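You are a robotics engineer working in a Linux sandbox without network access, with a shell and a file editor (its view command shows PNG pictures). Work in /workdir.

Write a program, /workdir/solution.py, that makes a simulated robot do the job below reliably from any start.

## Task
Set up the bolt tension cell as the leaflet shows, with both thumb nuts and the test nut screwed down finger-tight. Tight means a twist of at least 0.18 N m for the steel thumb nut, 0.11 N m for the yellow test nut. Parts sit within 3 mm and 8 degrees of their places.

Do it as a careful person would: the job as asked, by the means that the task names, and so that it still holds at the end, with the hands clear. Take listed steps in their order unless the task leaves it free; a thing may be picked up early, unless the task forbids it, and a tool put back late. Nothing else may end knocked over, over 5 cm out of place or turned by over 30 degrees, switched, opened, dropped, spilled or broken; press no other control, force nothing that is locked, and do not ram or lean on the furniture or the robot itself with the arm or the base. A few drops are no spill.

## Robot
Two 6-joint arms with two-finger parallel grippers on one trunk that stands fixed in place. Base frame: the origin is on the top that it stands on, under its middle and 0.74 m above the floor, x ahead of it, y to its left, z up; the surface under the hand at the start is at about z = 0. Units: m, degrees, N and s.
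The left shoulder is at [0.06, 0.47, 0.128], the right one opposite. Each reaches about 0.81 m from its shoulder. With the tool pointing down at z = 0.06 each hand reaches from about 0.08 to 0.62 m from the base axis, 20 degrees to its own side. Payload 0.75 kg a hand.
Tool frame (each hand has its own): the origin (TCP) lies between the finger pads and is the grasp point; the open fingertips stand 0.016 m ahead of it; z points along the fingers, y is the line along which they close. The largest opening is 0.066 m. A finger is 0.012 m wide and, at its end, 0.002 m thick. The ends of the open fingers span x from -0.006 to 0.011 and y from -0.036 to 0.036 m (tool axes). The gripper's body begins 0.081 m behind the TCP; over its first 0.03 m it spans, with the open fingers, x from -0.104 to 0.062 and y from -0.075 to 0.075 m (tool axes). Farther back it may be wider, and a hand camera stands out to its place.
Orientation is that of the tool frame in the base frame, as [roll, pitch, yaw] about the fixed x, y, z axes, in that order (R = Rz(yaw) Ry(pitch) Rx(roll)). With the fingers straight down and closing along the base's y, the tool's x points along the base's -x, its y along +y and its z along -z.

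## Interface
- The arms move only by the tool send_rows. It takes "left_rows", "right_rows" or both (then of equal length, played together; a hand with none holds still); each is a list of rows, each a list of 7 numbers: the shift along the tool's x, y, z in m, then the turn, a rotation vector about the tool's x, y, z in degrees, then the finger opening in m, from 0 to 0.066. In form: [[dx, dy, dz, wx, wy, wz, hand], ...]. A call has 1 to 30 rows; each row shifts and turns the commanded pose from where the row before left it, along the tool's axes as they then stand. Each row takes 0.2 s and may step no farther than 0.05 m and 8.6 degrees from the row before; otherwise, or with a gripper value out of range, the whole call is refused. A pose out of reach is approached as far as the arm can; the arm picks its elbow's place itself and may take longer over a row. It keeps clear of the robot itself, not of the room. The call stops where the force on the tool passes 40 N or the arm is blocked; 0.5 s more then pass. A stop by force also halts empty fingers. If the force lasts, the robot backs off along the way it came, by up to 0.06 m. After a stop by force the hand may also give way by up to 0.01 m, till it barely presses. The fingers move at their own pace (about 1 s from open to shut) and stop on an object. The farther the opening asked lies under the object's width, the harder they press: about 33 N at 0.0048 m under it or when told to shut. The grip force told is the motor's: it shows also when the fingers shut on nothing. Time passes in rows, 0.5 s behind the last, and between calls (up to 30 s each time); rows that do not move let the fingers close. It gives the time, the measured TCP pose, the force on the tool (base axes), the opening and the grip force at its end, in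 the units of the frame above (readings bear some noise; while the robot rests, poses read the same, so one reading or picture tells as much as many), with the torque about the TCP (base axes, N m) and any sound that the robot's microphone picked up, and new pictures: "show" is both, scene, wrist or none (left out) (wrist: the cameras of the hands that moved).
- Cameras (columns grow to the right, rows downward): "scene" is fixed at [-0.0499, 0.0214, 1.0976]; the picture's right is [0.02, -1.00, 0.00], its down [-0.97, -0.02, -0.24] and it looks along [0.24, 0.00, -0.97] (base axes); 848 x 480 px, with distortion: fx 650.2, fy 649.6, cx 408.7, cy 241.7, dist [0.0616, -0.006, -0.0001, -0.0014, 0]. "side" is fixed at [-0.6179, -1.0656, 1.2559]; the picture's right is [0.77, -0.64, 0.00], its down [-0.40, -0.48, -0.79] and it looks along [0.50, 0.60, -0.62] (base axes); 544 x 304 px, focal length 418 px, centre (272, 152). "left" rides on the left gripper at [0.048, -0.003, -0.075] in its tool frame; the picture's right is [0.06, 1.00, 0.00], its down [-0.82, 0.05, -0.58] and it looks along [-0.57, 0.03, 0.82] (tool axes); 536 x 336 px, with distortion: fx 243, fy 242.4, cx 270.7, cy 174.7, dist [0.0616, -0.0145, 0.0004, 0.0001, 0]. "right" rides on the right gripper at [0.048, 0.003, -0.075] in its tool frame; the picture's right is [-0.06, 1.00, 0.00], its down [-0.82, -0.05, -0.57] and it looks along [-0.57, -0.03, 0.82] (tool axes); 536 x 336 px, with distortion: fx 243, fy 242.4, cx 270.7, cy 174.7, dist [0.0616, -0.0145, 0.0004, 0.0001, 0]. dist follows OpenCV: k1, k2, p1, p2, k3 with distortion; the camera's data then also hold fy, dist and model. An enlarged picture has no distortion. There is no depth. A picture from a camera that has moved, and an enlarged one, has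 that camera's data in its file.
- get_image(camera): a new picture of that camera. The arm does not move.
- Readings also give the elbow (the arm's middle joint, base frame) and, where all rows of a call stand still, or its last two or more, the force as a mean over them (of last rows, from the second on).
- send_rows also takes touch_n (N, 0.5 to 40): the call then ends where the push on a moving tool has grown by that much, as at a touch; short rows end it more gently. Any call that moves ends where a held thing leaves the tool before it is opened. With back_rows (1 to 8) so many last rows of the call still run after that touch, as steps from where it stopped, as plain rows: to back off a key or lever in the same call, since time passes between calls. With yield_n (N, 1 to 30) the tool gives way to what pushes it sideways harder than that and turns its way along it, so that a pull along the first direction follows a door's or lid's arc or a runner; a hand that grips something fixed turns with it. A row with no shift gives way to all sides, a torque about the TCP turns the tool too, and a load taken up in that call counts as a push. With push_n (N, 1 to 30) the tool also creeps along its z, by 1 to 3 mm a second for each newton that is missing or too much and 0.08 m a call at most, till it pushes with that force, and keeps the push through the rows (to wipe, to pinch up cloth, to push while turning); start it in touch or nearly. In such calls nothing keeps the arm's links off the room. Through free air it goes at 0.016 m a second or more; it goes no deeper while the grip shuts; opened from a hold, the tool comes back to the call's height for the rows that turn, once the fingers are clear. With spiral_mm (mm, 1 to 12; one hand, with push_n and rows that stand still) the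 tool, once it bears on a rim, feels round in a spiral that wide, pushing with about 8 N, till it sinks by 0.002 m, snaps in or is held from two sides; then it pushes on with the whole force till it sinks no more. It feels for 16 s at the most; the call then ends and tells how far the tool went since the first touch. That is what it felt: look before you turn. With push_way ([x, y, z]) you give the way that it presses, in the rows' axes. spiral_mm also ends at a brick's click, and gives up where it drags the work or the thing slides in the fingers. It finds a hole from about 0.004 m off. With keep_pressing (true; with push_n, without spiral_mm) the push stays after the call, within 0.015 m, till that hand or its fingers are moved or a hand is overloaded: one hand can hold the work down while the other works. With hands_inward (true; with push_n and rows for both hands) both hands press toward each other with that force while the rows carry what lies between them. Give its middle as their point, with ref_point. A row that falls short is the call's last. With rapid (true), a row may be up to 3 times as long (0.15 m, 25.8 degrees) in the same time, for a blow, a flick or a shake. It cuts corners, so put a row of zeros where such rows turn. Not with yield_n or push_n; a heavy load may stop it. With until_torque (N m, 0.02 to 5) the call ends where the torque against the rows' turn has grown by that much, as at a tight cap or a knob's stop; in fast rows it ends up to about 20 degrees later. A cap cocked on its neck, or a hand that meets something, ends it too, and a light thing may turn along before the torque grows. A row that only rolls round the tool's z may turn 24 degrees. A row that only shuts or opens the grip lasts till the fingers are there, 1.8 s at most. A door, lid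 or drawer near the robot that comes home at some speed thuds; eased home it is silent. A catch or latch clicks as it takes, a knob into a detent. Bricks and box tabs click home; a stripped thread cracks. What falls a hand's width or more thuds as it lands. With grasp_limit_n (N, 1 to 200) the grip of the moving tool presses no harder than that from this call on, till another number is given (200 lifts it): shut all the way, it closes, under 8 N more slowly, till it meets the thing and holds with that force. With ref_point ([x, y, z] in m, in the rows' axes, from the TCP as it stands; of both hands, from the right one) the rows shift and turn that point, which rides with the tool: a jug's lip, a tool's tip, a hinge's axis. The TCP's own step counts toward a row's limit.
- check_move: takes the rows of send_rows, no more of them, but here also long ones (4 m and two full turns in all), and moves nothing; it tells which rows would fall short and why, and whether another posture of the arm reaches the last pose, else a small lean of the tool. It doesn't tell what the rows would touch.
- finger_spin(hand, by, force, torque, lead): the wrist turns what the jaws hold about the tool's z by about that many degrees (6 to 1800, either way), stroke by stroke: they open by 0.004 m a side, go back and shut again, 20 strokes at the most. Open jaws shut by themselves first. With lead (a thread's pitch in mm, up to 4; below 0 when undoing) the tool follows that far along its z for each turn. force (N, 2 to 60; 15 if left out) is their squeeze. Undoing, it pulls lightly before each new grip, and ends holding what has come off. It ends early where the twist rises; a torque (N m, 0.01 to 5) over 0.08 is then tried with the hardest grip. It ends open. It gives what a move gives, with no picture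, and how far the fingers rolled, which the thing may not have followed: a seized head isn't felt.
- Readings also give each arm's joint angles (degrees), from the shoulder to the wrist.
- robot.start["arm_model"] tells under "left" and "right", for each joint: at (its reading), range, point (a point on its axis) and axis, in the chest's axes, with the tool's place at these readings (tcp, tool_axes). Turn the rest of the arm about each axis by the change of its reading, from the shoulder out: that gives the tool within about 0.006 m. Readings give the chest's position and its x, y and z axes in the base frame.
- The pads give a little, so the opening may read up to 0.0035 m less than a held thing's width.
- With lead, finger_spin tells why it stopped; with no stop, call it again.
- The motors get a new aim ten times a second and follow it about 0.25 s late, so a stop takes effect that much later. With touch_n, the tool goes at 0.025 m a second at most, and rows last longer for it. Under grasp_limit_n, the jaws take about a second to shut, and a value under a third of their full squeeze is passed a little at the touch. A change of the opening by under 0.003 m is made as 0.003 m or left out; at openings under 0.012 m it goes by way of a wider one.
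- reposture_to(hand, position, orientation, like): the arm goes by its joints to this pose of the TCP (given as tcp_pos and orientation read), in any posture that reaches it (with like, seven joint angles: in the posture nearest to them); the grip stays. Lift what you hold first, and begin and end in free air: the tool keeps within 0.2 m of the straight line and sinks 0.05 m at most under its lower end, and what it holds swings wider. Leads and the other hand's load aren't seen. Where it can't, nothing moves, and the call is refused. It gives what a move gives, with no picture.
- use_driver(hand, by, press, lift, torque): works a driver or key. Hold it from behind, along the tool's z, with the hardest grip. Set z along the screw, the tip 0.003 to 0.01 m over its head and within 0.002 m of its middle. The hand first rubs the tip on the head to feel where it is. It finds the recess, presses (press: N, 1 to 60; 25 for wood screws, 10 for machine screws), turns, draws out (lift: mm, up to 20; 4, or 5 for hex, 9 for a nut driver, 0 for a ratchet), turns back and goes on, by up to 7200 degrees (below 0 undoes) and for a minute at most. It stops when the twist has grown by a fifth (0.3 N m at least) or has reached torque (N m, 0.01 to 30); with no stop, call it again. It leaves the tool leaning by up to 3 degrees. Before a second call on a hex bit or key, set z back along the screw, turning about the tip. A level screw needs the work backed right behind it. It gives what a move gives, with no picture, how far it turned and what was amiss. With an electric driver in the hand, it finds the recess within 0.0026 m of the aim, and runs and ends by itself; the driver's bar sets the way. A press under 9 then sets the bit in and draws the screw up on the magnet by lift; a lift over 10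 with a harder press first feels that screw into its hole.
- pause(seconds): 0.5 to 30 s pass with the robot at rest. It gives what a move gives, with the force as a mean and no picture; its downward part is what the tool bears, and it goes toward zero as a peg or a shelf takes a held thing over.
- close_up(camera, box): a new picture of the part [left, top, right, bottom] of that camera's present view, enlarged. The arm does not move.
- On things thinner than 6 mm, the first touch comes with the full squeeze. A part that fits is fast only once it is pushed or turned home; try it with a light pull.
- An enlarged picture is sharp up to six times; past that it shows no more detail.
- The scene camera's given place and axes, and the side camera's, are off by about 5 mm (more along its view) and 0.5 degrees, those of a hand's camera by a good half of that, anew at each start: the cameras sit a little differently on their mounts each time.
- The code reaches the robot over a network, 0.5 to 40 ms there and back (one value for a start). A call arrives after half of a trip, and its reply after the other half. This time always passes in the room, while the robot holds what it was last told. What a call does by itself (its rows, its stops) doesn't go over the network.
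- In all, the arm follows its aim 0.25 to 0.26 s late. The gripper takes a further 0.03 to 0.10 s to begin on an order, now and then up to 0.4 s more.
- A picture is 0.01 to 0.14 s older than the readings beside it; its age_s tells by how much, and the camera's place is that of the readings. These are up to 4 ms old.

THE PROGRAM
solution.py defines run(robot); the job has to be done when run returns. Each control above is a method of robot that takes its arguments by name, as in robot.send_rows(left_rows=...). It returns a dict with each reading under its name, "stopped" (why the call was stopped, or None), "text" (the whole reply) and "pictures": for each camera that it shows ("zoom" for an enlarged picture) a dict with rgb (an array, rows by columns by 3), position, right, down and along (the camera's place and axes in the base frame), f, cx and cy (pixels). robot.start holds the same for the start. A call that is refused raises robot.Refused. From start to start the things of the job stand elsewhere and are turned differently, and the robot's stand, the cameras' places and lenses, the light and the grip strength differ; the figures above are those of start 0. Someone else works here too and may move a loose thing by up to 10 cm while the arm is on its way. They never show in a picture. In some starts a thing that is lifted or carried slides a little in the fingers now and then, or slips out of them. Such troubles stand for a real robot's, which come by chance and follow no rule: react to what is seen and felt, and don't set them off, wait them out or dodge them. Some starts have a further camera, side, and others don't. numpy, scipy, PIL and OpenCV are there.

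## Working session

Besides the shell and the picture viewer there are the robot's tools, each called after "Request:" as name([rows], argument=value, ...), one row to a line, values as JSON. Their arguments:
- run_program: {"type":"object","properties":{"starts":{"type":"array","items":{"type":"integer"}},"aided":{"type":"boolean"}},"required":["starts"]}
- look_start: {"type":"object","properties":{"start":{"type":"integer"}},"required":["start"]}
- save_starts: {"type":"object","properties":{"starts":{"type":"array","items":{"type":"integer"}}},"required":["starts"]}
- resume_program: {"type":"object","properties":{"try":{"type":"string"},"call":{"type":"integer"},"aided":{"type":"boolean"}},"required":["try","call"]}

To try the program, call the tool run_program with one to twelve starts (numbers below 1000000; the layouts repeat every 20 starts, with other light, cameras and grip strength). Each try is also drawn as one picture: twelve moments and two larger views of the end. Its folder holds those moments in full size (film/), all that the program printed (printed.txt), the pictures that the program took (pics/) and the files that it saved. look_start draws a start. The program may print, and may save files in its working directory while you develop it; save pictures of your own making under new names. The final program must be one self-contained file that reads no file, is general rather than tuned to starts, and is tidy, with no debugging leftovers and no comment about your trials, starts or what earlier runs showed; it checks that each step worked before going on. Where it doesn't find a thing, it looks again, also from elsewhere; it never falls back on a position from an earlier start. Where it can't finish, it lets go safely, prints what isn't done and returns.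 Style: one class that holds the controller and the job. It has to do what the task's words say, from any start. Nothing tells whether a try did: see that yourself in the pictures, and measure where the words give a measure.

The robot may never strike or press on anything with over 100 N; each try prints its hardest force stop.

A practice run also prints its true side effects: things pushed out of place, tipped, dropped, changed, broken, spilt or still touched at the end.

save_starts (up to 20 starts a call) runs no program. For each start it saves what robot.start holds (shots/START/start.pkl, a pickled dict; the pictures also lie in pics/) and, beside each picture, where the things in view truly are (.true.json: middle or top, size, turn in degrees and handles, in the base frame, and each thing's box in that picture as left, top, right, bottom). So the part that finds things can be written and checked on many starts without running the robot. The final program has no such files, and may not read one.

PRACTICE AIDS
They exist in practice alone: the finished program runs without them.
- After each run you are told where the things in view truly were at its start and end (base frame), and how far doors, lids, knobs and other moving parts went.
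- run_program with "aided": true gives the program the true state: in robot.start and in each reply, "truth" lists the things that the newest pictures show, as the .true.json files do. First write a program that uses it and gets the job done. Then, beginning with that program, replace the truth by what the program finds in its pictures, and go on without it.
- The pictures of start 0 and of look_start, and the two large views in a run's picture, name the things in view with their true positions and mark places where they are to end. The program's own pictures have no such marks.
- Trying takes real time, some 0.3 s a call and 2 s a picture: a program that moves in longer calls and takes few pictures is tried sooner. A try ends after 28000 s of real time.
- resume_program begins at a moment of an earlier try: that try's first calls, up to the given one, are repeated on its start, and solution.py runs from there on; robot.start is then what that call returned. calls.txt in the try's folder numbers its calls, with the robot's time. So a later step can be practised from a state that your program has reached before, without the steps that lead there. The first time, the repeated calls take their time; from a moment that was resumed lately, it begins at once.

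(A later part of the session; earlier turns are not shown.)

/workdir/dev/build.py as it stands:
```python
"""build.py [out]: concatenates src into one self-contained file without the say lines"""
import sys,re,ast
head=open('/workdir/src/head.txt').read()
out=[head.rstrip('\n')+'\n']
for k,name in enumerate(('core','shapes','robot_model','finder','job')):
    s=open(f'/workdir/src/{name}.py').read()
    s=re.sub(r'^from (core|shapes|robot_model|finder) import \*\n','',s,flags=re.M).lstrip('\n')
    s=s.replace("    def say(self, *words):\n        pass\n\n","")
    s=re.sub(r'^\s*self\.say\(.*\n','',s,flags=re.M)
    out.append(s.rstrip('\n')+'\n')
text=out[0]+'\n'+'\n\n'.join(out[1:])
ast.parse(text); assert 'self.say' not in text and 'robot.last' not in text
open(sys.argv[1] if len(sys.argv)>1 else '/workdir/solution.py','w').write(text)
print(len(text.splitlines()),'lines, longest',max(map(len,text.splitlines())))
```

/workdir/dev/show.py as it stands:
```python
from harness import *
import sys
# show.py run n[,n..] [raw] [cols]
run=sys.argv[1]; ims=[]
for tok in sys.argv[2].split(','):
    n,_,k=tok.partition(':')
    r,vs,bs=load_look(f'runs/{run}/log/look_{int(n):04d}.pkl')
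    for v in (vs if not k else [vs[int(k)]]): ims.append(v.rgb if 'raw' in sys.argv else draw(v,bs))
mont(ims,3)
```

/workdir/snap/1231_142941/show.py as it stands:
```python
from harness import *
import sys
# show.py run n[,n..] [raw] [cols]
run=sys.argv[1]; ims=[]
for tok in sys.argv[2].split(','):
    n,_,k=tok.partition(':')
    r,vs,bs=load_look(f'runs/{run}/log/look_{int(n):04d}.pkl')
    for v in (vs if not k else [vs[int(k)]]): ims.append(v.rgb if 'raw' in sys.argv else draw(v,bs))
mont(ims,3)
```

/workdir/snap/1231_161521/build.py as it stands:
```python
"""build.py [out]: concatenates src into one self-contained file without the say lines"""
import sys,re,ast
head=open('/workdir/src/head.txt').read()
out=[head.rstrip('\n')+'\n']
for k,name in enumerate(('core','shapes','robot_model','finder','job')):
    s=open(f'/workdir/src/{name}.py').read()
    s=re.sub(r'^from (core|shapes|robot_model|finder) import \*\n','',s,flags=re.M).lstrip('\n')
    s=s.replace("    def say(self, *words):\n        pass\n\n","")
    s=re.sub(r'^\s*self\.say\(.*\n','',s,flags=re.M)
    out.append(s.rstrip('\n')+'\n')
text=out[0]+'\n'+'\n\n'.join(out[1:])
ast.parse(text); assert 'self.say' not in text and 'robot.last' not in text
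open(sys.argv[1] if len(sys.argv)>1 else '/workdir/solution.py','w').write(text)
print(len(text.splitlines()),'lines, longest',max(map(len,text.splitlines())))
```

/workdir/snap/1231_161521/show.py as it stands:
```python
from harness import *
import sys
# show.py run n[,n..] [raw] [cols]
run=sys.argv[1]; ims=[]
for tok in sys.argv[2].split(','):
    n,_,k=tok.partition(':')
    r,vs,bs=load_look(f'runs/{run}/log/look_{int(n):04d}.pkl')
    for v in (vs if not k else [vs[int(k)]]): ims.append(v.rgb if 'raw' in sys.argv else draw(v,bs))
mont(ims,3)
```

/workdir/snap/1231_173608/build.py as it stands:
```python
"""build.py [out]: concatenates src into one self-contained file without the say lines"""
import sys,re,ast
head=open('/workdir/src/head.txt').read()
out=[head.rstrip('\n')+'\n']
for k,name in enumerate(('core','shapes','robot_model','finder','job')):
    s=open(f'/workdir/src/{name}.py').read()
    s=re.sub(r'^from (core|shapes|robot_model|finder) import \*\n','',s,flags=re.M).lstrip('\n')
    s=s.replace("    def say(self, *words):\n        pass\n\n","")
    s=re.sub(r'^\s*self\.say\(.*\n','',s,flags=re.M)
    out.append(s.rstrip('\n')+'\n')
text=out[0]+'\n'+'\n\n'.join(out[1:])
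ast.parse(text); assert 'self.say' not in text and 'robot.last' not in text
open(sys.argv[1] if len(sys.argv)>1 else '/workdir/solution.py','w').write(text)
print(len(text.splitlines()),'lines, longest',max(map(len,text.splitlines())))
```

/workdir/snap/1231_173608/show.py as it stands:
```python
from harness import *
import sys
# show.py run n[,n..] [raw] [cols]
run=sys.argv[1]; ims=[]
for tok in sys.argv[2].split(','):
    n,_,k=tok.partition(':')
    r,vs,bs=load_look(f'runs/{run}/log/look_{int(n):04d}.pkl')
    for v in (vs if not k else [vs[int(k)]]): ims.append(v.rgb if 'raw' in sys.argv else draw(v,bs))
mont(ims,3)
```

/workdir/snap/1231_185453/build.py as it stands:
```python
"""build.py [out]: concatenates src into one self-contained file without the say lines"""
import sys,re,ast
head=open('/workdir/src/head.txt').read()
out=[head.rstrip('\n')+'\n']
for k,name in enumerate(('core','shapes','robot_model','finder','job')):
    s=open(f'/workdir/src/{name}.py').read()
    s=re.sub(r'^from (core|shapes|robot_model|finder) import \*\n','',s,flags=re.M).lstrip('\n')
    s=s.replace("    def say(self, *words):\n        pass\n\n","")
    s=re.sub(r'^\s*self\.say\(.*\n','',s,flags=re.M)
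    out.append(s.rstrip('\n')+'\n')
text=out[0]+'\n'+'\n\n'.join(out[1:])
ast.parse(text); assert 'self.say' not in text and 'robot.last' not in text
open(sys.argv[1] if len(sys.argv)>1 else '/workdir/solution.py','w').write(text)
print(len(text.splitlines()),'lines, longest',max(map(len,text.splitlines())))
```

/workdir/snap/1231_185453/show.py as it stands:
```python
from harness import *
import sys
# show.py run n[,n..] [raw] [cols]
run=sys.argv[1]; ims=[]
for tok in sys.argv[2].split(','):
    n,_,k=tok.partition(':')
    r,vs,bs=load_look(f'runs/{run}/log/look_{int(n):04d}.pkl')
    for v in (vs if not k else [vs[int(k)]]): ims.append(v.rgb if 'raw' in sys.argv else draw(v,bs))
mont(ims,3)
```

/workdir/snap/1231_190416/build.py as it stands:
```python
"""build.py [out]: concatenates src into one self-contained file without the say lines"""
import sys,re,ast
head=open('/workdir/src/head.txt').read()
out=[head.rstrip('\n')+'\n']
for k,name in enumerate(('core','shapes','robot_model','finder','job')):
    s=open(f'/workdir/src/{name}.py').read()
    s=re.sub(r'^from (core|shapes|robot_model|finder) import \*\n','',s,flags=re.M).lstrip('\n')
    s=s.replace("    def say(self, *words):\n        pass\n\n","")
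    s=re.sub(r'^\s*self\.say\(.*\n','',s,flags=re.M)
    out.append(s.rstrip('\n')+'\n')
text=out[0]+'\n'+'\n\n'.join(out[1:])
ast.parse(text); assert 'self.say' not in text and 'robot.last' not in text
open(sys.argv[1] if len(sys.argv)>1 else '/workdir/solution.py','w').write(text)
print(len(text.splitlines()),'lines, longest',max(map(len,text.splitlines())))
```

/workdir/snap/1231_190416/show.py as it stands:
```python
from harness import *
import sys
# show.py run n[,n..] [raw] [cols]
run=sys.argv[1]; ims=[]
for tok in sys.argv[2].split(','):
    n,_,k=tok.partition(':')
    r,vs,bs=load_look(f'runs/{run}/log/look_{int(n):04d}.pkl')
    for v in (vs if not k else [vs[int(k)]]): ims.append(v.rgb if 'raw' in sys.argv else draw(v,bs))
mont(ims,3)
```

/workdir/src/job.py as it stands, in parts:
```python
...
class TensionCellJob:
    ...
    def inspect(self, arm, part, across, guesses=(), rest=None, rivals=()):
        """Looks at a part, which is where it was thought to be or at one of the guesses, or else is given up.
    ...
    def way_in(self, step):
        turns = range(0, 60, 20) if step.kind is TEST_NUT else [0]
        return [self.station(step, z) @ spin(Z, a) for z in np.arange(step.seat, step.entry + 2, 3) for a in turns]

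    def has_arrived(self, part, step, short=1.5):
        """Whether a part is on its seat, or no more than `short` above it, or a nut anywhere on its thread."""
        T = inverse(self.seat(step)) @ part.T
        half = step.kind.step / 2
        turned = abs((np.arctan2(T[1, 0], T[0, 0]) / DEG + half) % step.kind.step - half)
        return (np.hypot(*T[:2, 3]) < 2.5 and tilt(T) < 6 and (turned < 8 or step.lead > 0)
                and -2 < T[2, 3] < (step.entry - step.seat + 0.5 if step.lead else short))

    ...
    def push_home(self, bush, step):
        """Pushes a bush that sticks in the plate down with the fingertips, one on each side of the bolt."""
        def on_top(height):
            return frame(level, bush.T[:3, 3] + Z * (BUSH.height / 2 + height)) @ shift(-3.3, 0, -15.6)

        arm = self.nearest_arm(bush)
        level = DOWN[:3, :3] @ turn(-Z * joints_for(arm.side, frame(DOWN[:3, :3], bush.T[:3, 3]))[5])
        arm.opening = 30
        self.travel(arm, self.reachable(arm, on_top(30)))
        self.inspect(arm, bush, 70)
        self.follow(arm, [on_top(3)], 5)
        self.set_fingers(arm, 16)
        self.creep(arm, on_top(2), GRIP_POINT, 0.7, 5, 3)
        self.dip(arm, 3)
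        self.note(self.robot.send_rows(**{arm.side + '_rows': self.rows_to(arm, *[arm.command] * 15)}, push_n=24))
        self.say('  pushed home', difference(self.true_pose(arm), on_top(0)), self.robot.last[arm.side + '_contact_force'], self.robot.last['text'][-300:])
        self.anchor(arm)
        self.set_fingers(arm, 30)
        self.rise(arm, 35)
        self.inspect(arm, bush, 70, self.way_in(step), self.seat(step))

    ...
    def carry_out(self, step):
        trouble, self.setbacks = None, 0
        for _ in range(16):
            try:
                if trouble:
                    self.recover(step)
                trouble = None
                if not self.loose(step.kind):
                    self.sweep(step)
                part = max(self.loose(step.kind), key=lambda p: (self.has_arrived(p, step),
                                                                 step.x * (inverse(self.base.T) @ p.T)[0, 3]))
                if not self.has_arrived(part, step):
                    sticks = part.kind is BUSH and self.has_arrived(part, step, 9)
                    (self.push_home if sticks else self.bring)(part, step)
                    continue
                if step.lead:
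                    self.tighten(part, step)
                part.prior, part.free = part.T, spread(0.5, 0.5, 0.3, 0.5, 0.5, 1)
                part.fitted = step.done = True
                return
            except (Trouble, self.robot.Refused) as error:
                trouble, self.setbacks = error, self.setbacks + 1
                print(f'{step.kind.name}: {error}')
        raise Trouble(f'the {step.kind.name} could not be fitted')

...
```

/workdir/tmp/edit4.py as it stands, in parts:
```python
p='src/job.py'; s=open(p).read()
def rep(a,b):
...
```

```bash
cd /workdir && awk -F'[][]' '$2>=520 && $2<=690' runs/032_start418/say.txt | grep -v -E "creep|blob|still" | cut -c1-150; ./py dev/show.py 032_start418 582,627,645
```

```text
[524]   look right 0.73 2055 [ 0.22 -0.5  -0.36  0.08 -0.14 -0.  ] [0.06 0.07 0.11 0.05 0.04 0.06]
[524]   inspect thumb nut 0.72 [-0.01 -0.01 -0.02 -0.02  0.03 -0.01]
[524]  nut [-0.22  0.03  0.09]
[525]  width 24.7 26
[528]   twisted to -52 asked 170 True 0.03
[530]   wrung 0.15 0.077 33.0
[531]   wrung 0.25 0.204 32.3
[532]   wrung 0.26 0.259 33.1
[533]   wrung 0.33 0.3 32.8
[538]   look right 0.75 2800 [-0.69 -0.67 -0.31  0.07  0.02  0.02] [0.07 0.06 0.07 0.04 0.04 0.03]
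[538]   inspect thumb nut 0.68 [-0.01  0.01 -0.04 -0.01  0.1   0.04]
[538]  tight [-0.17  0.11 -0.07]
[538] == checkpoint bush t 843.1 cpu 124
[538] plan bush direct left 0.35 [-22.41  -4.91 134.56  -1.59  40.41   7.08] [-63.85  37.94  57.7    0.65  74.38  -3.73] [311.03 -36.19  82.  ]
[543]   look left 0.89 778 [-0.19 -0.79  0.77  0.08  0.05  0.02] [0.55 0.21 0.19 0.16 0.16 0.07]
[543]   inspect bush 0.88 [ 0.02 -0.   -0.02  0.01  0.    0.  ]
[543]   rival 0.83 14.1 15.3 0
[546]   look left 0.89 944 [-0.14 -0.03  0.3   0.03  0.02 -0.23] [0.51 0.13 0.15 0.16 0.15 0.11]
[546]   inspect bush 0.89 [ 0.   -0.   -0.01  0.01  0.01 -0.09]
[548]  grasp miss [-0.19 -0.51  0.61  0.26  0.18 -0.62]
[549]  width 20.6 22
[552]   held 0.87 [-0.09  0.04 -0.54 -0.04  0.14  0.03]
[552]   look left 0.92 113 [-0.09 -0.03 -0.1   0.01  0.05 -0.02] [0.54 0.16 0.31 0.18 0.17 0.1 ]
[556]   held 0.83 [ 0.02  0.02 -0.02  0.02  0.06 -0.01]
[556]   look left 0.82 2116 [-1.3   0.13 -0.56 -0.25 -0.17 -0.06] [0.12 0.18 0.14 0.07 0.05 0.05]
[559]   held 0.8 [-0.03 -0.02  0.03  0.01 -0.13 -0.  ]
[559]   look left 0.82 2008 [-0.07  0.32 -0.05 -0.07  0.01 -0.01] [0.1  0.16 0.11 0.07 0.05 0.04]
[565]   held 0.79 [ 0.01  0.01 -0.01 -0.01  0.01  0.01]
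[565]   look left 0.82 2002 [-0.15 -0.23  0.07  0.03 -0.02  0.05] [0.09 0.14 0.1  0.06 0.04 0.04]
[570]   held 0.79 [ 0.01 -0.01 -0.02  0.02 -0.01 -0.01]
[570]   look left 0.82 2004 [ 0.05 -0.14 -0.06  0.06  0.07 -0.05] [0.1  0.15 0.1  0.06 0.05 0.04]
[571]   dipped [ 0.91  0.91 -2.09  0.6  -0.3  -5.33]
[572]   pressed [ 0.06 -0.53 -0.74 -0.09 -0.34 -0.12] [3.9, -6.7, -1.1]
[573]   pressed [-0.19 -1.26  7.29 -0.74 -0.29  0.07] [-2.0, 1.8, 9.2]
[574]   pushed [ 0.19 -1.64  5.36 -0.91 -0.39  0.03] [-0.7, 0.6, 16.6]
[575]   wiggled [ 0.33 -1.67  3.49 -0.71 -0.55 -0.93] [0.1, 0.8, 13.0]
[576]   pushed [ 0.49 -2.14  3.05 -1.57 -0.8  -0.29] [-2.3, 3.2, 19.8]
[577]   wiggled [ 0.85 -2.91  0.46 -1.28 -0.48 -0.39] [-1.7, 2.0, 17.9]
[582]   look left 0.82 2983 [ 0.05 -0.09  0.64 -0.   -0.01 -0.01] [0.09 0.13 0.09 0.05 0.05 0.04]
[582]   inspect bush 0.79 [-0.   -0.   -0.    0.02 -0.01  0.02]
[582]   resting 0.79 [ 0.36 -0.6  -1.15 -0.4  -0.28  3.86]
[582]  released bush [ 2.9   1.06 82.02  0.04 -0.08 59.62]
[582] plan bush direct left 0.34 [-63.88  38.66  56.42   0.63  74.86  -3.36] [-63.85  37.94  57.7    0.65  74.38  -3.73] [311.03 -36.19  82.  ]
[586]   look left 0.84 3045 [-0.13  0.28 -0.49  0.    0.09  0.07] [0.09 0.12 0.08 0.04 0.04 0.03]
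[586]   inspect bush 0.75 [-0.11  0.17  0.14  0.47  0.31  0.02]
[586]   rival 0.74 10.1 10.3 1
[589]   look left 0.82 3042 [ 0.55  0.64  1.06 -0.02 -0.01 -0.1 ] [0.08 0.14 0.07 0.05 0.05 0.04]
[589]   inspect bush 0.63 [ 0.7  -0.79 -0.27 -2.34 -2.41 -0.22]
[591]  grasp miss [-0.22 -0.37 -0.76 -0.37 -0.37 -0.06]
[592]  width 20.7 22
[595]   held 0.52 [ -3.     0.17   3.02  -0.41 -12.54  -0.04]
[595]   look left 0.79 1935 [-0.35 -0.89 -1.14 -0.07  0.03 -0.16] [0.06 0.11 0.1  0.06 0.04 0.05]
[597] !! recover  None
[597] == checkpoint recover t 931.7 cpu 136
[602]   look left 0.78 2551 [-1.34  1.04  0.02 -0.22 -0.04  0.1 ] [0.14 0.22 0.13 0.07 0.05 0.04]
[602]   in the cell 0.81 [310.31 -35.71  85.65]
[602]  found bush [310.31 -35.71  85.65] 6 0.81
[605] board [313.89 -34.08   0.  ] (0.749417784967776, 826)
[613]   look right 0.8 2716 [-0.45 -0.63  0.04  0.1   0.07 -0.05] [0.12 0.19 0.09 0.05 0.05 0.03]
[613]   inspect bush 0.79 [-0.   -0.    0.01 -0.03  0.   -0.  ]
[622]   pushed home [ 2.37 -0.49 -0.56  0.02  0.    0.06] [-3.5, -10.9, 24.6]  0.016
right_joint angles: [61.1, 31.0, 0.0, 67.0, -1.0, 78.9, -3.9]
[627]   look right 0.8 2676 [-0.12 -0.18 -0.42 -0.07 -0.    0.04] [0.12 0.14 0.08 0.05 0.05 0.03]
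[627]   inspect bush 0.8 [ 0.05  0.09 -0.2   0.16 -0.29 -2.9 ]
[627]   resting 0.36 [-0.88 -1.93 -1.84  3.16 -2.64 -0.02]
[631]   look right 0.82 2651 [-0.27 -0.11  0.1  -0.    0.05  0.02] [0.11 0.17 0.08 0.05 0.05 0.03]
[631]   inspect bush 0.8 [ 0.04  0.07 -0.12  0.23 -0.1  -0.01]
[640]   pushed home [ 1.93  1.53  0.33  0.02 -0.01  0.05] [-4.9, -6.9, 25.3] .0156
right_joint angles: [61.5, 31.0, 0.0, 67.1, -2.0, 78.2, -2.4]
[645]   look right 0.8 2652 [-0.06 -0.29  0.2   0.01 -0.04  0.02] [0.11 0.14 0.08 0.05 0.05 0.03]
[645]   inspect bush 0.8 [-0.07 -0.11  0.1  -0.42  0.03 -2.8 ]
[645]   resting 0.36 [-0.69 -1.8  -1.2   4.89 -2.68 -0.22]
[645] == checkpoint washer t 998.1 cpu 145
[645] plan washer direct right 0.0 [ 53.48  10.54 115.87  -0.    53.59  -4.89] [59.94 31.22 67.75 -0.   81.04  0.18] [311.03 -36.19  96.  ]
[649]   look right 0.78 1210 [-0.88 -0.48  0.27 -0.11  0.07 -0.21] [0.18 0.15 0.15 0.08 0.07 0.08]
[649]   inspect washer 0.81 [ 0.01  0.01 -0.04  0.1  -0.05  0.  ]
[649]   rival 0.72 11.6 13.5 9
[652]   look right 0.79 1058 [-0.22 -0.33 -0.17  0.   -0.01  0.04] [0.18 0.17 0.14 0.09 0.07 0.09]
[652]   inspect washer 0.78 [-0.01 -0.01  0.04 -0.28  0.03 -0.01]
[653]  grasp miss [-0.43  0.19  0.7   0.16  0.08  0.09]
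[654]  width 26.5 27.4
[657]   held 0.82 [ 0.21 -0.07 -0.11  0.11  0.98 -0.01]
[657]   look right 0.8 295 [-0.03  0.25  0.18  0.05  0.05 -0.01] [0.19 0.16 0.19 0.11 0.08 0.08]
[661]   held 0.83 [-0.12  0.    0.28 -0.14 -0.71  0.  ]
[661]   look right 0.78 1997 [-0.96 -0.93  0.05  0.    0.02 -0.05] [0.11 0.16 0.1  0.05 0.04 0.04]
[664]   held 0.77 [ 0.22  0.01 -0.33  0.07 -0.05  0.  ]
[664]   look right 0.79 2059 [ 0.11 -0.22 -0.05  0.02 -0.   -0.03] [0.09 0.14 0.09 0.06 0.05 0.04]
[665]   dipped [ 0.89 -0.17 -3.73 -0.48 -0.11  0.23]
[666]   pressed [-0.49  0.36 -2.24  0.13 -0.02 -0.12] [2.2, 5.8, -0.5]
[667]   pressed [-0.14  0.13  2.2   0.44 -0.31  0.14] [0.8, 0.0, 13.8]
[668]   pushed [ 0.25  0.72  1.91  0.96 -0.61  0.11] [-1.3, -2.2, 19.5]
[669]   wiggled [ 0.38  1.26 -0.02  1.25 -0.68 -0.31] [-1.7, -2.2, 12.2]
[674]   look right 0.8 2872 [-0.2  -0.13 -0.1   0.06  0.04  0.03] [0.1  0.15 0.08 0.05 0.05 0.03]
[674]   inspect washer 0.83 [ -0.04  -0.04   0.06  -3.21  -3.67 -89.52]
[674]   resting 0.83 [ 0.04  0.03 -0.21  3.32  0.12 86.05]
[674]  released washer [-1.05  0.41 96.   -0.06  0.01 89.69]
[674] == checkpoint test nut t 1041.6 cpu 151
[674] plan test nut move right 12.39 [ 32.67  12.31 126.41 -60.28  21.68 -92.63] [  85.77   17.53  129.11 -110.76   34.9   141.12] [206.03 -35.76  21.
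[678]   look right 0.84 395 [ 1.08 -0.01  0.11 -0.01 -0.15 -0.03] [0.22 0.72 0.72 0.28 0.26 0.12]
[678]   inspect test nut 0.8 [ 0.   -0.01 -0.02 -0.04  0.01 -0.01]
[678]   rival 0.78 10.0 10.3 93
[681]   look right 0.78 557 [0.07 0.13 0.   0.01 0.   0.05] [0.12 0.7  0.72 0.28 0.27 0.15]
[681]   inspect test nut 0.76 [-0.   -0.   -0.   -0.    0.   -0.02]
[682]  grasp miss [-0.71  0.32  0.44  0.01  0.29  0.02]
[683]  width 19.599999999999998 20.8
[686]   held 0.76 [-0.36 -0.14  0.82  1.01 -0.32  0.8 ]
[686]   look right 0.88 17 [ 0.22 -0.    0.01 -0.   -0.03  0.05] [0.16 0.73 0.74 0.29 0.27 0.19]
```

View /workdir/tmp/a.png

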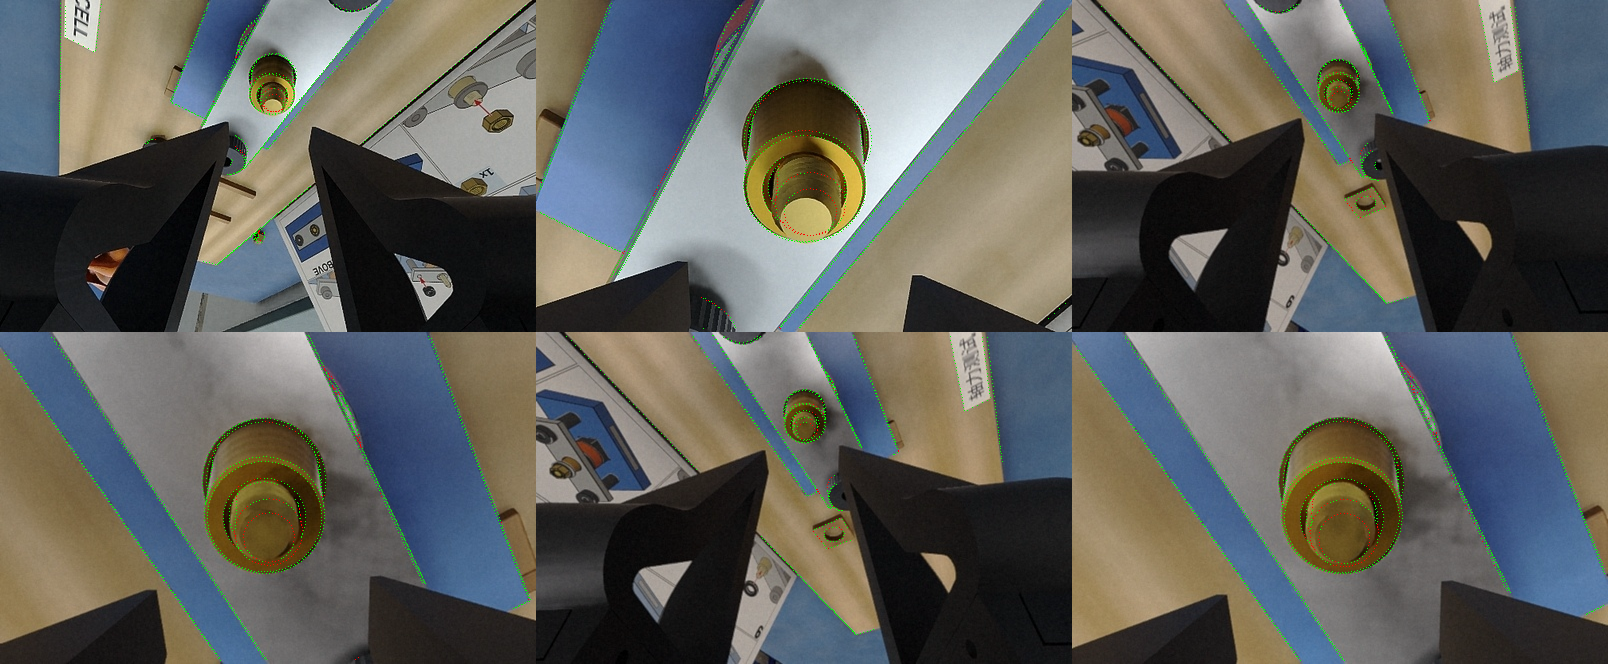

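```bash
cd /workdir && cat > tmp/edit5.py <<'E'
p='src/job.py'; s=open(p).read()
def rep(a,b):
    global s
    assert s.count(a)==1,(s.count(a),a)
    s=s.replace(a,b)
rep('''    def has_arrived(self, part, step, short=1.5):
        """Whether a part is on its seat, or no more than `short` above it, or a nut anywhere on its thread."""
''','''    def has_arrived(self, part, step, short=1.5, aside=2.5):
        """Whether a part is no more than `short` above its seat and `aside` from it; a nut need only be on its thread."""
''')
rep('''np.hypot(*T[:2, 3]) < 2.5 and''','''np.hypot(*T[:2, 3]) < aside and''')
rep('''self.has_arrived(part, step, 9)''','''self.has_arrived(part, step, 9, 5)''')
rep('''        self.inspect(arm, bush, 70)
''','''        self.inspect(arm, bush, 70, self.way_in(step))
''')
rep('''"""Whether a part is no more than `short` above its seat and `aside` from it; a nut need only be on its thread."""''',
    '''"""Whether a part is at most `short` above its seat and `aside` from it; a nut need only be on its thread."""''')
open(p,'w').write(s)
E
python3 tmp/edit5.py && cat dev/res.py; ls runs/032_start418/log/state_* runs/032_start417/log/state_*
```

```text
"""resumes a recorded state (by start number) and finishes that one step"""
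from harness import *
STATES={140:('024_start140',812),142:('024_start142',137),153:('024_start153',339),156:('024_start156',502),123:('023_start123',305),125:('023_start125',678),135:('023_start135',571)}
def main(robot):
    run,n=STATES[int(os.getcwd().split('start')[-1].split('_')[0])]
    now=robot.start; robot.start=pickle.load(open(f'/workdir/runs/{run}/log/0000.pkl','rb'))[2]
    j=Dev(robot); j.restore(f'/workdir/runs/{run}/log/state_{n:04d}.pkl'); j.tighten=lambda *a:None
    step=next(s for s in j.steps if not s.done)
    try:
        try: j.recover(step); j.carry_out(step)
        except Trouble as e: print('Giving up',e)
        j.finish()
    except Exception:
        j.say(traceback.format_exc()); raise
runs/032_start417/log/state_0131.pkl
runs/032_start417/log/state_0165.pkl
runs/032_start417/log/state_0202.pkl
runs/032_start417/log/state_0231.pkl
runs/032_start417/log/state_0264.pkl
runs/032_start417/log/state_0340.pkl
runs/032_start417/log/state_0470.pkl
runs/032_start417/log/state_0507.pkl
runs/032_start417/log/state_0627.pkl
runs/032_start417/log/state_0632.pkl
runs/032_start417/log/state_0736.pkl
runs/032_start417/log/state_0806.pkl
runs/032_start417/log/state_0836.pkl
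runs/032_start418/log/state_0080.pkl
runs/032_start418/log/state_0106.pkl
runs/032_start418/log/state_0124.pkl
runs/032_start418/log/state_0176.pkl
runs/032_start418/log/state_0208.pkl
runs/032_start418/log/state_0239.pkl
runs/032_start418/log/state_0284.pkl
runs/032_start418/log/state_0317.pkl
runs/032_start418/log/state_0429.pkl
runs/032_start418/log/state_0538.pkl
runs/032_start418/log/state_0597.pkl
runs/032_start418/log/state_0645.pkl
runs/032_start418/log/state_0674.pkl
```

```bash
cd /workdir && ls && cat tmp/edit5.py && diff <(./py dev/build.py tmp/cand.py >/dev/null 2>&1; cat tmp/cand.py) final_033.py
```

```text
dev
final_022.py
final_027.py
final_030.py
final_033.py
pics
py
runs
shots
snap
solution.py
src
src_old1
src_old2
src_old3
src_old4
src_old5
src_old6
src_old7
start0
tmp
p='src/job.py'; s=open(p).read()
def rep(a,b):
    global s
    assert s.count(a)==1,(s.count(a),a)
    s=s.replace(a,b)
rep('''    def has_arrived(self, part, step, short=1.5):
        """Whether a part is on its seat, or no more than `short` above it, or a nut anywhere on its thread."""
''','''    def has_arrived(self, part, step, short=1.5, aside=2.5):
        """Whether a part is no more than `short` above its seat and `aside` from it; a nut need only be on its thread."""
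''')
rep('''np.hypot(*T[:2, 3]) < 2.5 and''','''np.hypot(*T[:2, 3]) < aside and''')
rep('''self.has_arrived(part, step, 9)''','''self.has_arrived(part, step, 9, 5)''')
rep('''        self.inspect(arm, bush, 70)
''','''        self.inspect(arm, bush, 70, self.way_in(step))
''')
rep('''"""Whether a part is no more than `short` above its seat and `aside` from it; a nut need only be on its thread."""''',
    '''"""Whether a part is at most `short` above its seat and `aside` from it; a nut need only be on its thread."""''')
open(p,'w').write(s)
1392,1393c1392,1393
<     def has_arrived(self, part, step, short=1.5, aside=2.5):
<         """Whether a part is at most `short` above its seat and `aside` from it; a nut need only be on its thread."""
---
>     def has_arrived(self, part, step, short=1.5):
>         """Whether a part is on its seat, or no more than `short` above it, or a nut anywhere on its thread."""
1397c1397
<         return (np.hypot(*T[:2, 3]) < aside and tilt(T) < 6 and (turned < 8 or step.lead > 0)
---
>         return (np.hypot(*T[:2, 3]) < 2.5 and tilt(T) < 6 and (turned < 8 or step.lead > 0)
1653c1653
<         self.inspect(arm, bush, 70, self.way_in(step))
---
>         self.inspect(arm, bush, 70)
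1822c1822
<                     sticks = part.kind is BUSH and self.has_arrived(part, step, 9, 5)
---
>                     sticks = part.kind is BUSH and self.has_arrived(part, step, 9)
```

```bash
cd /workdir && cat dev/res.py && cat dev/mk.sh && sed -n 1640,1680p tmp/cand.py && sed -n 1800,1865p tmp/cand.py
```

```text
"""resumes a recorded state (by start number) and finishes that one step"""
from harness import *
STATES={140:('024_start140',812),142:('024_start142',137),153:('024_start153',339),156:('024_start156',502),123:('023_start123',305),125:('023_start125',678),135:('023_start135',571)}
def main(robot):
    run,n=STATES[int(os.getcwd().split('start')[-1].split('_')[0])]
    now=robot.start; robot.start=pickle.load(open(f'/workdir/runs/{run}/log/0000.pkl','rb'))[2]
    j=Dev(robot); j.restore(f'/workdir/runs/{run}/log/state_{n:04d}.pkl'); j.tighten=lambda *a:None
    step=next(s for s in j.steps if not s.done)
    try:
        try: j.recover(step); j.carry_out(step)
        except Trouble as e: print('Giving up',e)
        j.finish()
    except Exception:
        j.say(traceback.format_exc()); raise
#!/bin/bash
# mk.sh module : dev solution.py running a frozen copy of src+dev
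d=/workdir/snap/$(date +%m%d_%H%M%S); mkdir -p $d; cp /workdir/src/*.py /workdir/dev/*.py $d
cat > /workdir/solution.py <<F
import sys,os
os.environ['OMP_NUM_THREADS']='1'
sys.path[:0]=['$d']
def run(robot):
    import harness,$1
    $1.main(harness.Logger(robot))
F

    def nearest_arm(self, part):
        return min(self.arms.values(), key=lambda arm: self.strain(arm, frame(DOWN[:3, :3], part.T[:3, 3]), 40))

    def push_home(self, bush, step):
        """Pushes a bush that sticks in the plate down with the fingertips, one on each side of the bolt."""
        def on_top(height):
            return frame(level, bush.T[:3, 3] + Z * (BUSH.height / 2 + height)) @ shift(-3.3, 0, -15.6)

        arm = self.nearest_arm(bush)
        level = DOWN[:3, :3] @ turn(-Z * joints_for(arm.side, frame(DOWN[:3, :3], bush.T[:3, 3]))[5])
        arm.opening = 30
        self.travel(arm, self.reachable(arm, on_top(30)))
        self.inspect(arm, bush, 70, self.way_in(step))
        self.follow(arm, [on_top(3)], 5)
        self.set_fingers(arm, 16)
        self.creep(arm, on_top(2), GRIP_POINT, 0.7, 5, 3)
        self.dip(arm, 3)
        self.note(self.robot.send_rows(**{arm.side + '_rows': self.rows_to(arm, *[arm.command] * 15)}, push_n=24))
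        self.anchor(arm)
        self.set_fingers(arm, 30)
        self.rise(arm, 35)
        self.inspect(arm, bush, 70, self.way_in(step), self.seat(step))

    def put_down(self, arm, tool):
        """Takes the hand to a pose over the board, lowers it till the part or the hand nearly touches, and lets go."""
        part = arm.held
        self.travel(arm, raised(tool, 20))
        self.look(arm, None, self.held_pose(arm)[:3, 3], 80)
        points = np.vstack([hand_points(arm.width + 12), apply(arm.grip, part.kind.hull)])
        tool = raised(tool, 20.7 - self.clearance(apply(raised(tool, 20), points), part))
        self.follow(arm, [raised(tool, 1.5)], 3)
        self.creep(arm, tool, GRIP_POINT, 1.5, 3, 3, 1.5)
        rest = levelled(part.kind, self.held_pose(arm))
        rest[2, 3] = resting_height(part.kind, rest, [self.board])
        self.release(arm, rest)
        self.remember(part)

    def set_aside(self, arm):
        """Puts the held part on a free spot near by: flat on a face if the arm can, else with the fingers down."""
        part, near = arm.held, (arm.reading[:3, 3] + SHOULDERS[arm.side]) / 2 + 100 * X

    def recover(self, step):
        for arm in self.arms.values():
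            if not arm.parked:
                self.let_go(arm)
                over_cell = np.linalg.norm((self.true_pose(arm) - self.seat(step))[:2, 3]) < 60
                if over_cell and any(k is step.kind for k in self.missing()):
                    self.search_cell(arm, step)
        self.survey()

    def carry_out(self, step):
        trouble, self.setbacks = None, 0
        for _ in range(16):
            try:
                if trouble:
                    self.recover(step)
                trouble = None
                if not self.loose(step.kind):
                    self.sweep(step)
                part = max(self.loose(step.kind), key=lambda p: (self.has_arrived(p, step),
                                                                 step.x * (inverse(self.base.T) @ p.T)[0, 3]))
                if not self.has_arrived(part, step):
                    sticks = part.kind is BUSH and self.has_arrived(part, step, 9, 5)
                    (self.push_home if sticks else self.bring)(part, step)
                    continue
                if step.lead:
                    self.tighten(part, step)
                part.prior, part.free = part.T, spread(0.5, 0.5, 0.3, 0.5, 0.5, 1)
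                part.fitted = step.done = True
                return
            except (Trouble, self.robot.Refused) as error:
                trouble, self.setbacks = error, self.setbacks + 1
                print(f'{step.kind.name}: {error}')
        raise Trouble(f'the {step.kind.name} could not be fitted')

    def get_ready(self):
        for arm in self.arms.values():
            self.anchor(arm)
        self.survey()
        for arm in self.arms.values():
            self.calibrate(arm)

    def finish(self):
        for arm in self.arms.values():
            try:
                if arm.held or arm.opening == 0:
                    self.let_go(arm)
                if not arm.parked:
                    self.park(arm)
            except (Trouble, self.robot.Refused) as error:
                print(error)
        to_do = [step.kind.name for step in self.steps if not step.done]
        print('Not done: ' + ', '.join(to_do) if to_do else 'The cell is built and its three nuts are tight.')

    def run(self):
        try:
            self.get_ready()
            for step in self.steps:
                self.carry_out(step)
        except (Trouble, self.robot.Refused) as error:
            print(f'Giving up: {error}')
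        self.finish()


def run(robot):
    TensionCellJob(robot).run()
```

```bash
cd /workdir && sed -i "s/^STATES={/STATES={417:('032_start417',736),418:('032_start418',538),/" dev/res.py && ls runs/032_start417/log/state_* | tail -40 | xargs -n1 basename | tr '\n' ' '; echo; ls runs/032_start418/log/state_* | xargs -n1 basename | tr '\n' ' '; dev/mk.sh res; cat solution.py
```

```text
state_0131.pkl state_0165.pkl state_0202.pkl state_0231.pkl state_0264.pkl state_0340.pkl state_0470.pkl state_0507.pkl state_0627.pkl state_0632.pkl state_0736.pkl state_0806.pkl state_0836.pkl 
state_0080.pkl state_0106.pkl state_0124.pkl state_0176.pkl state_0208.pkl state_0239.pkl state_0284.pkl state_0317.pkl state_0429.pkl state_0538.pkl state_0597.pkl state_0645.pkl state_0674.pkl import sys,os
os.environ['OMP_NUM_THREADS']='1'
sys.path[:0]=['/workdir/snap/1231_200142']
def run(robot):
    import harness,res
    res.main(harness.Logger(robot))
```

Request:
resume_program(try="032_start417", call=736)

```text
start 417: the program ran to its end; ended at 1014 s after 40 calls; force stops 0; side effects: none; picture: runs/033_start417/film.png
truly, at the start (base frame, m): bolt head holder middle [0.245, 0.255, 0.024], turned 66.0 degrees; yellow test bolt middle [0.384, -0.125, 0.046], turned -5.0 degrees; load cell ring middle [0.398, 0.219, 0.023], turned 85.0 degrees; cell spacer sleeve middle [0.29, 0.16, 0.031], turned -52.0 degrees; cell spacer sleeve middle [0.24, -0.369, 0.031], turned -149.0 degrees; bearing plate middle [0.365, -0.235, 0.025], turned -90.0 degrees; brass bolt bush middle [0.405, 0.322, 0.024], turned 116.0 degrees; hardened washer middle [0.27, -0.185, 0.023], turned -90.0 degrees; steel thumb nut middle [0.265, 0.345, 0.02], turned 16.0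 degrees; steel thumb nut middle [0.217, -0.28, 0.02], turned 51.0 degrees; yellow test nut middle [0.363, -0.382, 0.017], turned -154.0 degrees; tension cell base middle [0.31, -0.035, 0.05], turned -90.0 degrees; tension cell work board middle [0.31, -0.035, 0.013], turned -90.0 degrees; tension cell leaflet middle [0.549, -0.03, 0.133], turned -90.0 degrees
truly, at the end (base frame, m): bolt head holder middle [0.311, -0.035, 0.036], turned 90.0 degrees; yellow test bolt middle [0.311, -0.035, 0.074], turned 30.0 degrees; load cell ring middle [0.311, -0.036, 0.059], turned 63.0 degrees; cell spacer sleeve middle [0.31, 0.02, 0.053], turned -64.0 degrees; cell spacer sleeve middle [0.31, -0.09, 0.053], turned -86.0 degrees; bearing plate middle [0.311, -0.035, 0.076], turned -90.0 degrees; brass bolt bush middle [0.311, -0.035, 0.084], turned 75.0 degrees; hardened washer middle [0.27, -0.185, 0.023], turned -90.0 degrees; steel thumb nut middle [0.311, 0.02, 0.089], turned 4.0 degrees; steel thumb nut middle [0.31, -0.09, 0.089], turned 131.0 degrees; yellow test nut middle [0.363, -0.382, 0.017], turned -154.0 degrees; orange cloth middle [0.279, -0.532, 0.022], its own corners [[0.346, -0.505, 0.017], [0.326, -0.617, 0.022], [0.333, -0.561, 0.052], [0.242, -0.446, 0.001]], 22% lying open
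Not done: washer, test nut
```

Request:
resume_program(try="032_start418", call=538)

```text
start 418: the program ran to its end; ended at 921 s after 50 calls; force stops 0; side effects: none; picture: runs/034_start418/film.png
truly, at the start (base frame, m): bolt head holder middle [0.213, -0.015, 0.024], turned 162.0 degrees; yellow test bolt middle [0.399, 0.001, 0.046], turned -42.0 degrees; load cell ring middle [0.452, 0.217, 0.019], turned -4.0 degrees; cell spacer sleeve middle [0.312, 0.164, 0.031], turned -19.0 degrees; cell spacer sleeve middle [0.218, -0.215, 0.031], turned -35.0 degrees; bearing plate middle [0.365, -0.235, 0.025], turned -90.0 degrees; brass bolt bush middle [0.333, 0.353, 0.024], turned -179.0 degrees; hardened washer middle [0.27, -0.185, 0.023], turned -90.0 degrees; steel thumb nut middle [0.28, 0.294, 0.02], turned -153.0 degrees; steel thumb nut middle [0.189, -0.295, 0.02], turned -151.0 degrees; yellow test nut middle [0.454, -0.298, 0.009], turned 89.0 degrees; tension cell base middle [0.31, -0.035, 0.05], turned -90.0 degrees; tension cell work board middle [0.31, -0.035, 0.013], turned -90.0 degrees; tension cell leaflet middle [0.545, -0.035, 0.133], turned -90.0 degrees
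truly, at the end (base frame, m): bolt head holder middle [0.311, -0.035, 0.036], turned 90.0 degrees; yellow test bolt middle [0.311, -0.035, 0.074], turned -30.0 degrees; load cell ring middle [0.312, -0.036, 0.059], turned -63.0 degrees; cell spacer sleeve middle [0.311, 0.02, 0.053], turned -35.0 degrees; cell spacer sleeve middle [0.31, -0.09, 0.053], turned -30.0 degrees; bearing plate middle [0.311, -0.035, 0.076], turned -90.0 degrees; brass bolt bush middle [0.311, -0.036, 0.083], turned 145.0 degrees; hardened washer middle [0.27, -0.185, 0.023], turned -90.0 degrees; steel thumb nut middle [0.311, 0.02, 0.089], turned -151.0 degrees; steel thumb nut middle [0.311, -0.09, 0.089], turned -140.0 degrees; yellow test nut middle [0.454, -0.298, 0.009], turned 89.0 degrees; orange cloth middle [0.279, -0.532, 0.022], its own corners [[0.346, -0.505, 0.017], [0.326, -0.617, 0.022], [0.333, -0.561, 0.052], [0.242, -0.446, 0.001]], 22% lying open
Not done: washer, test nut
```

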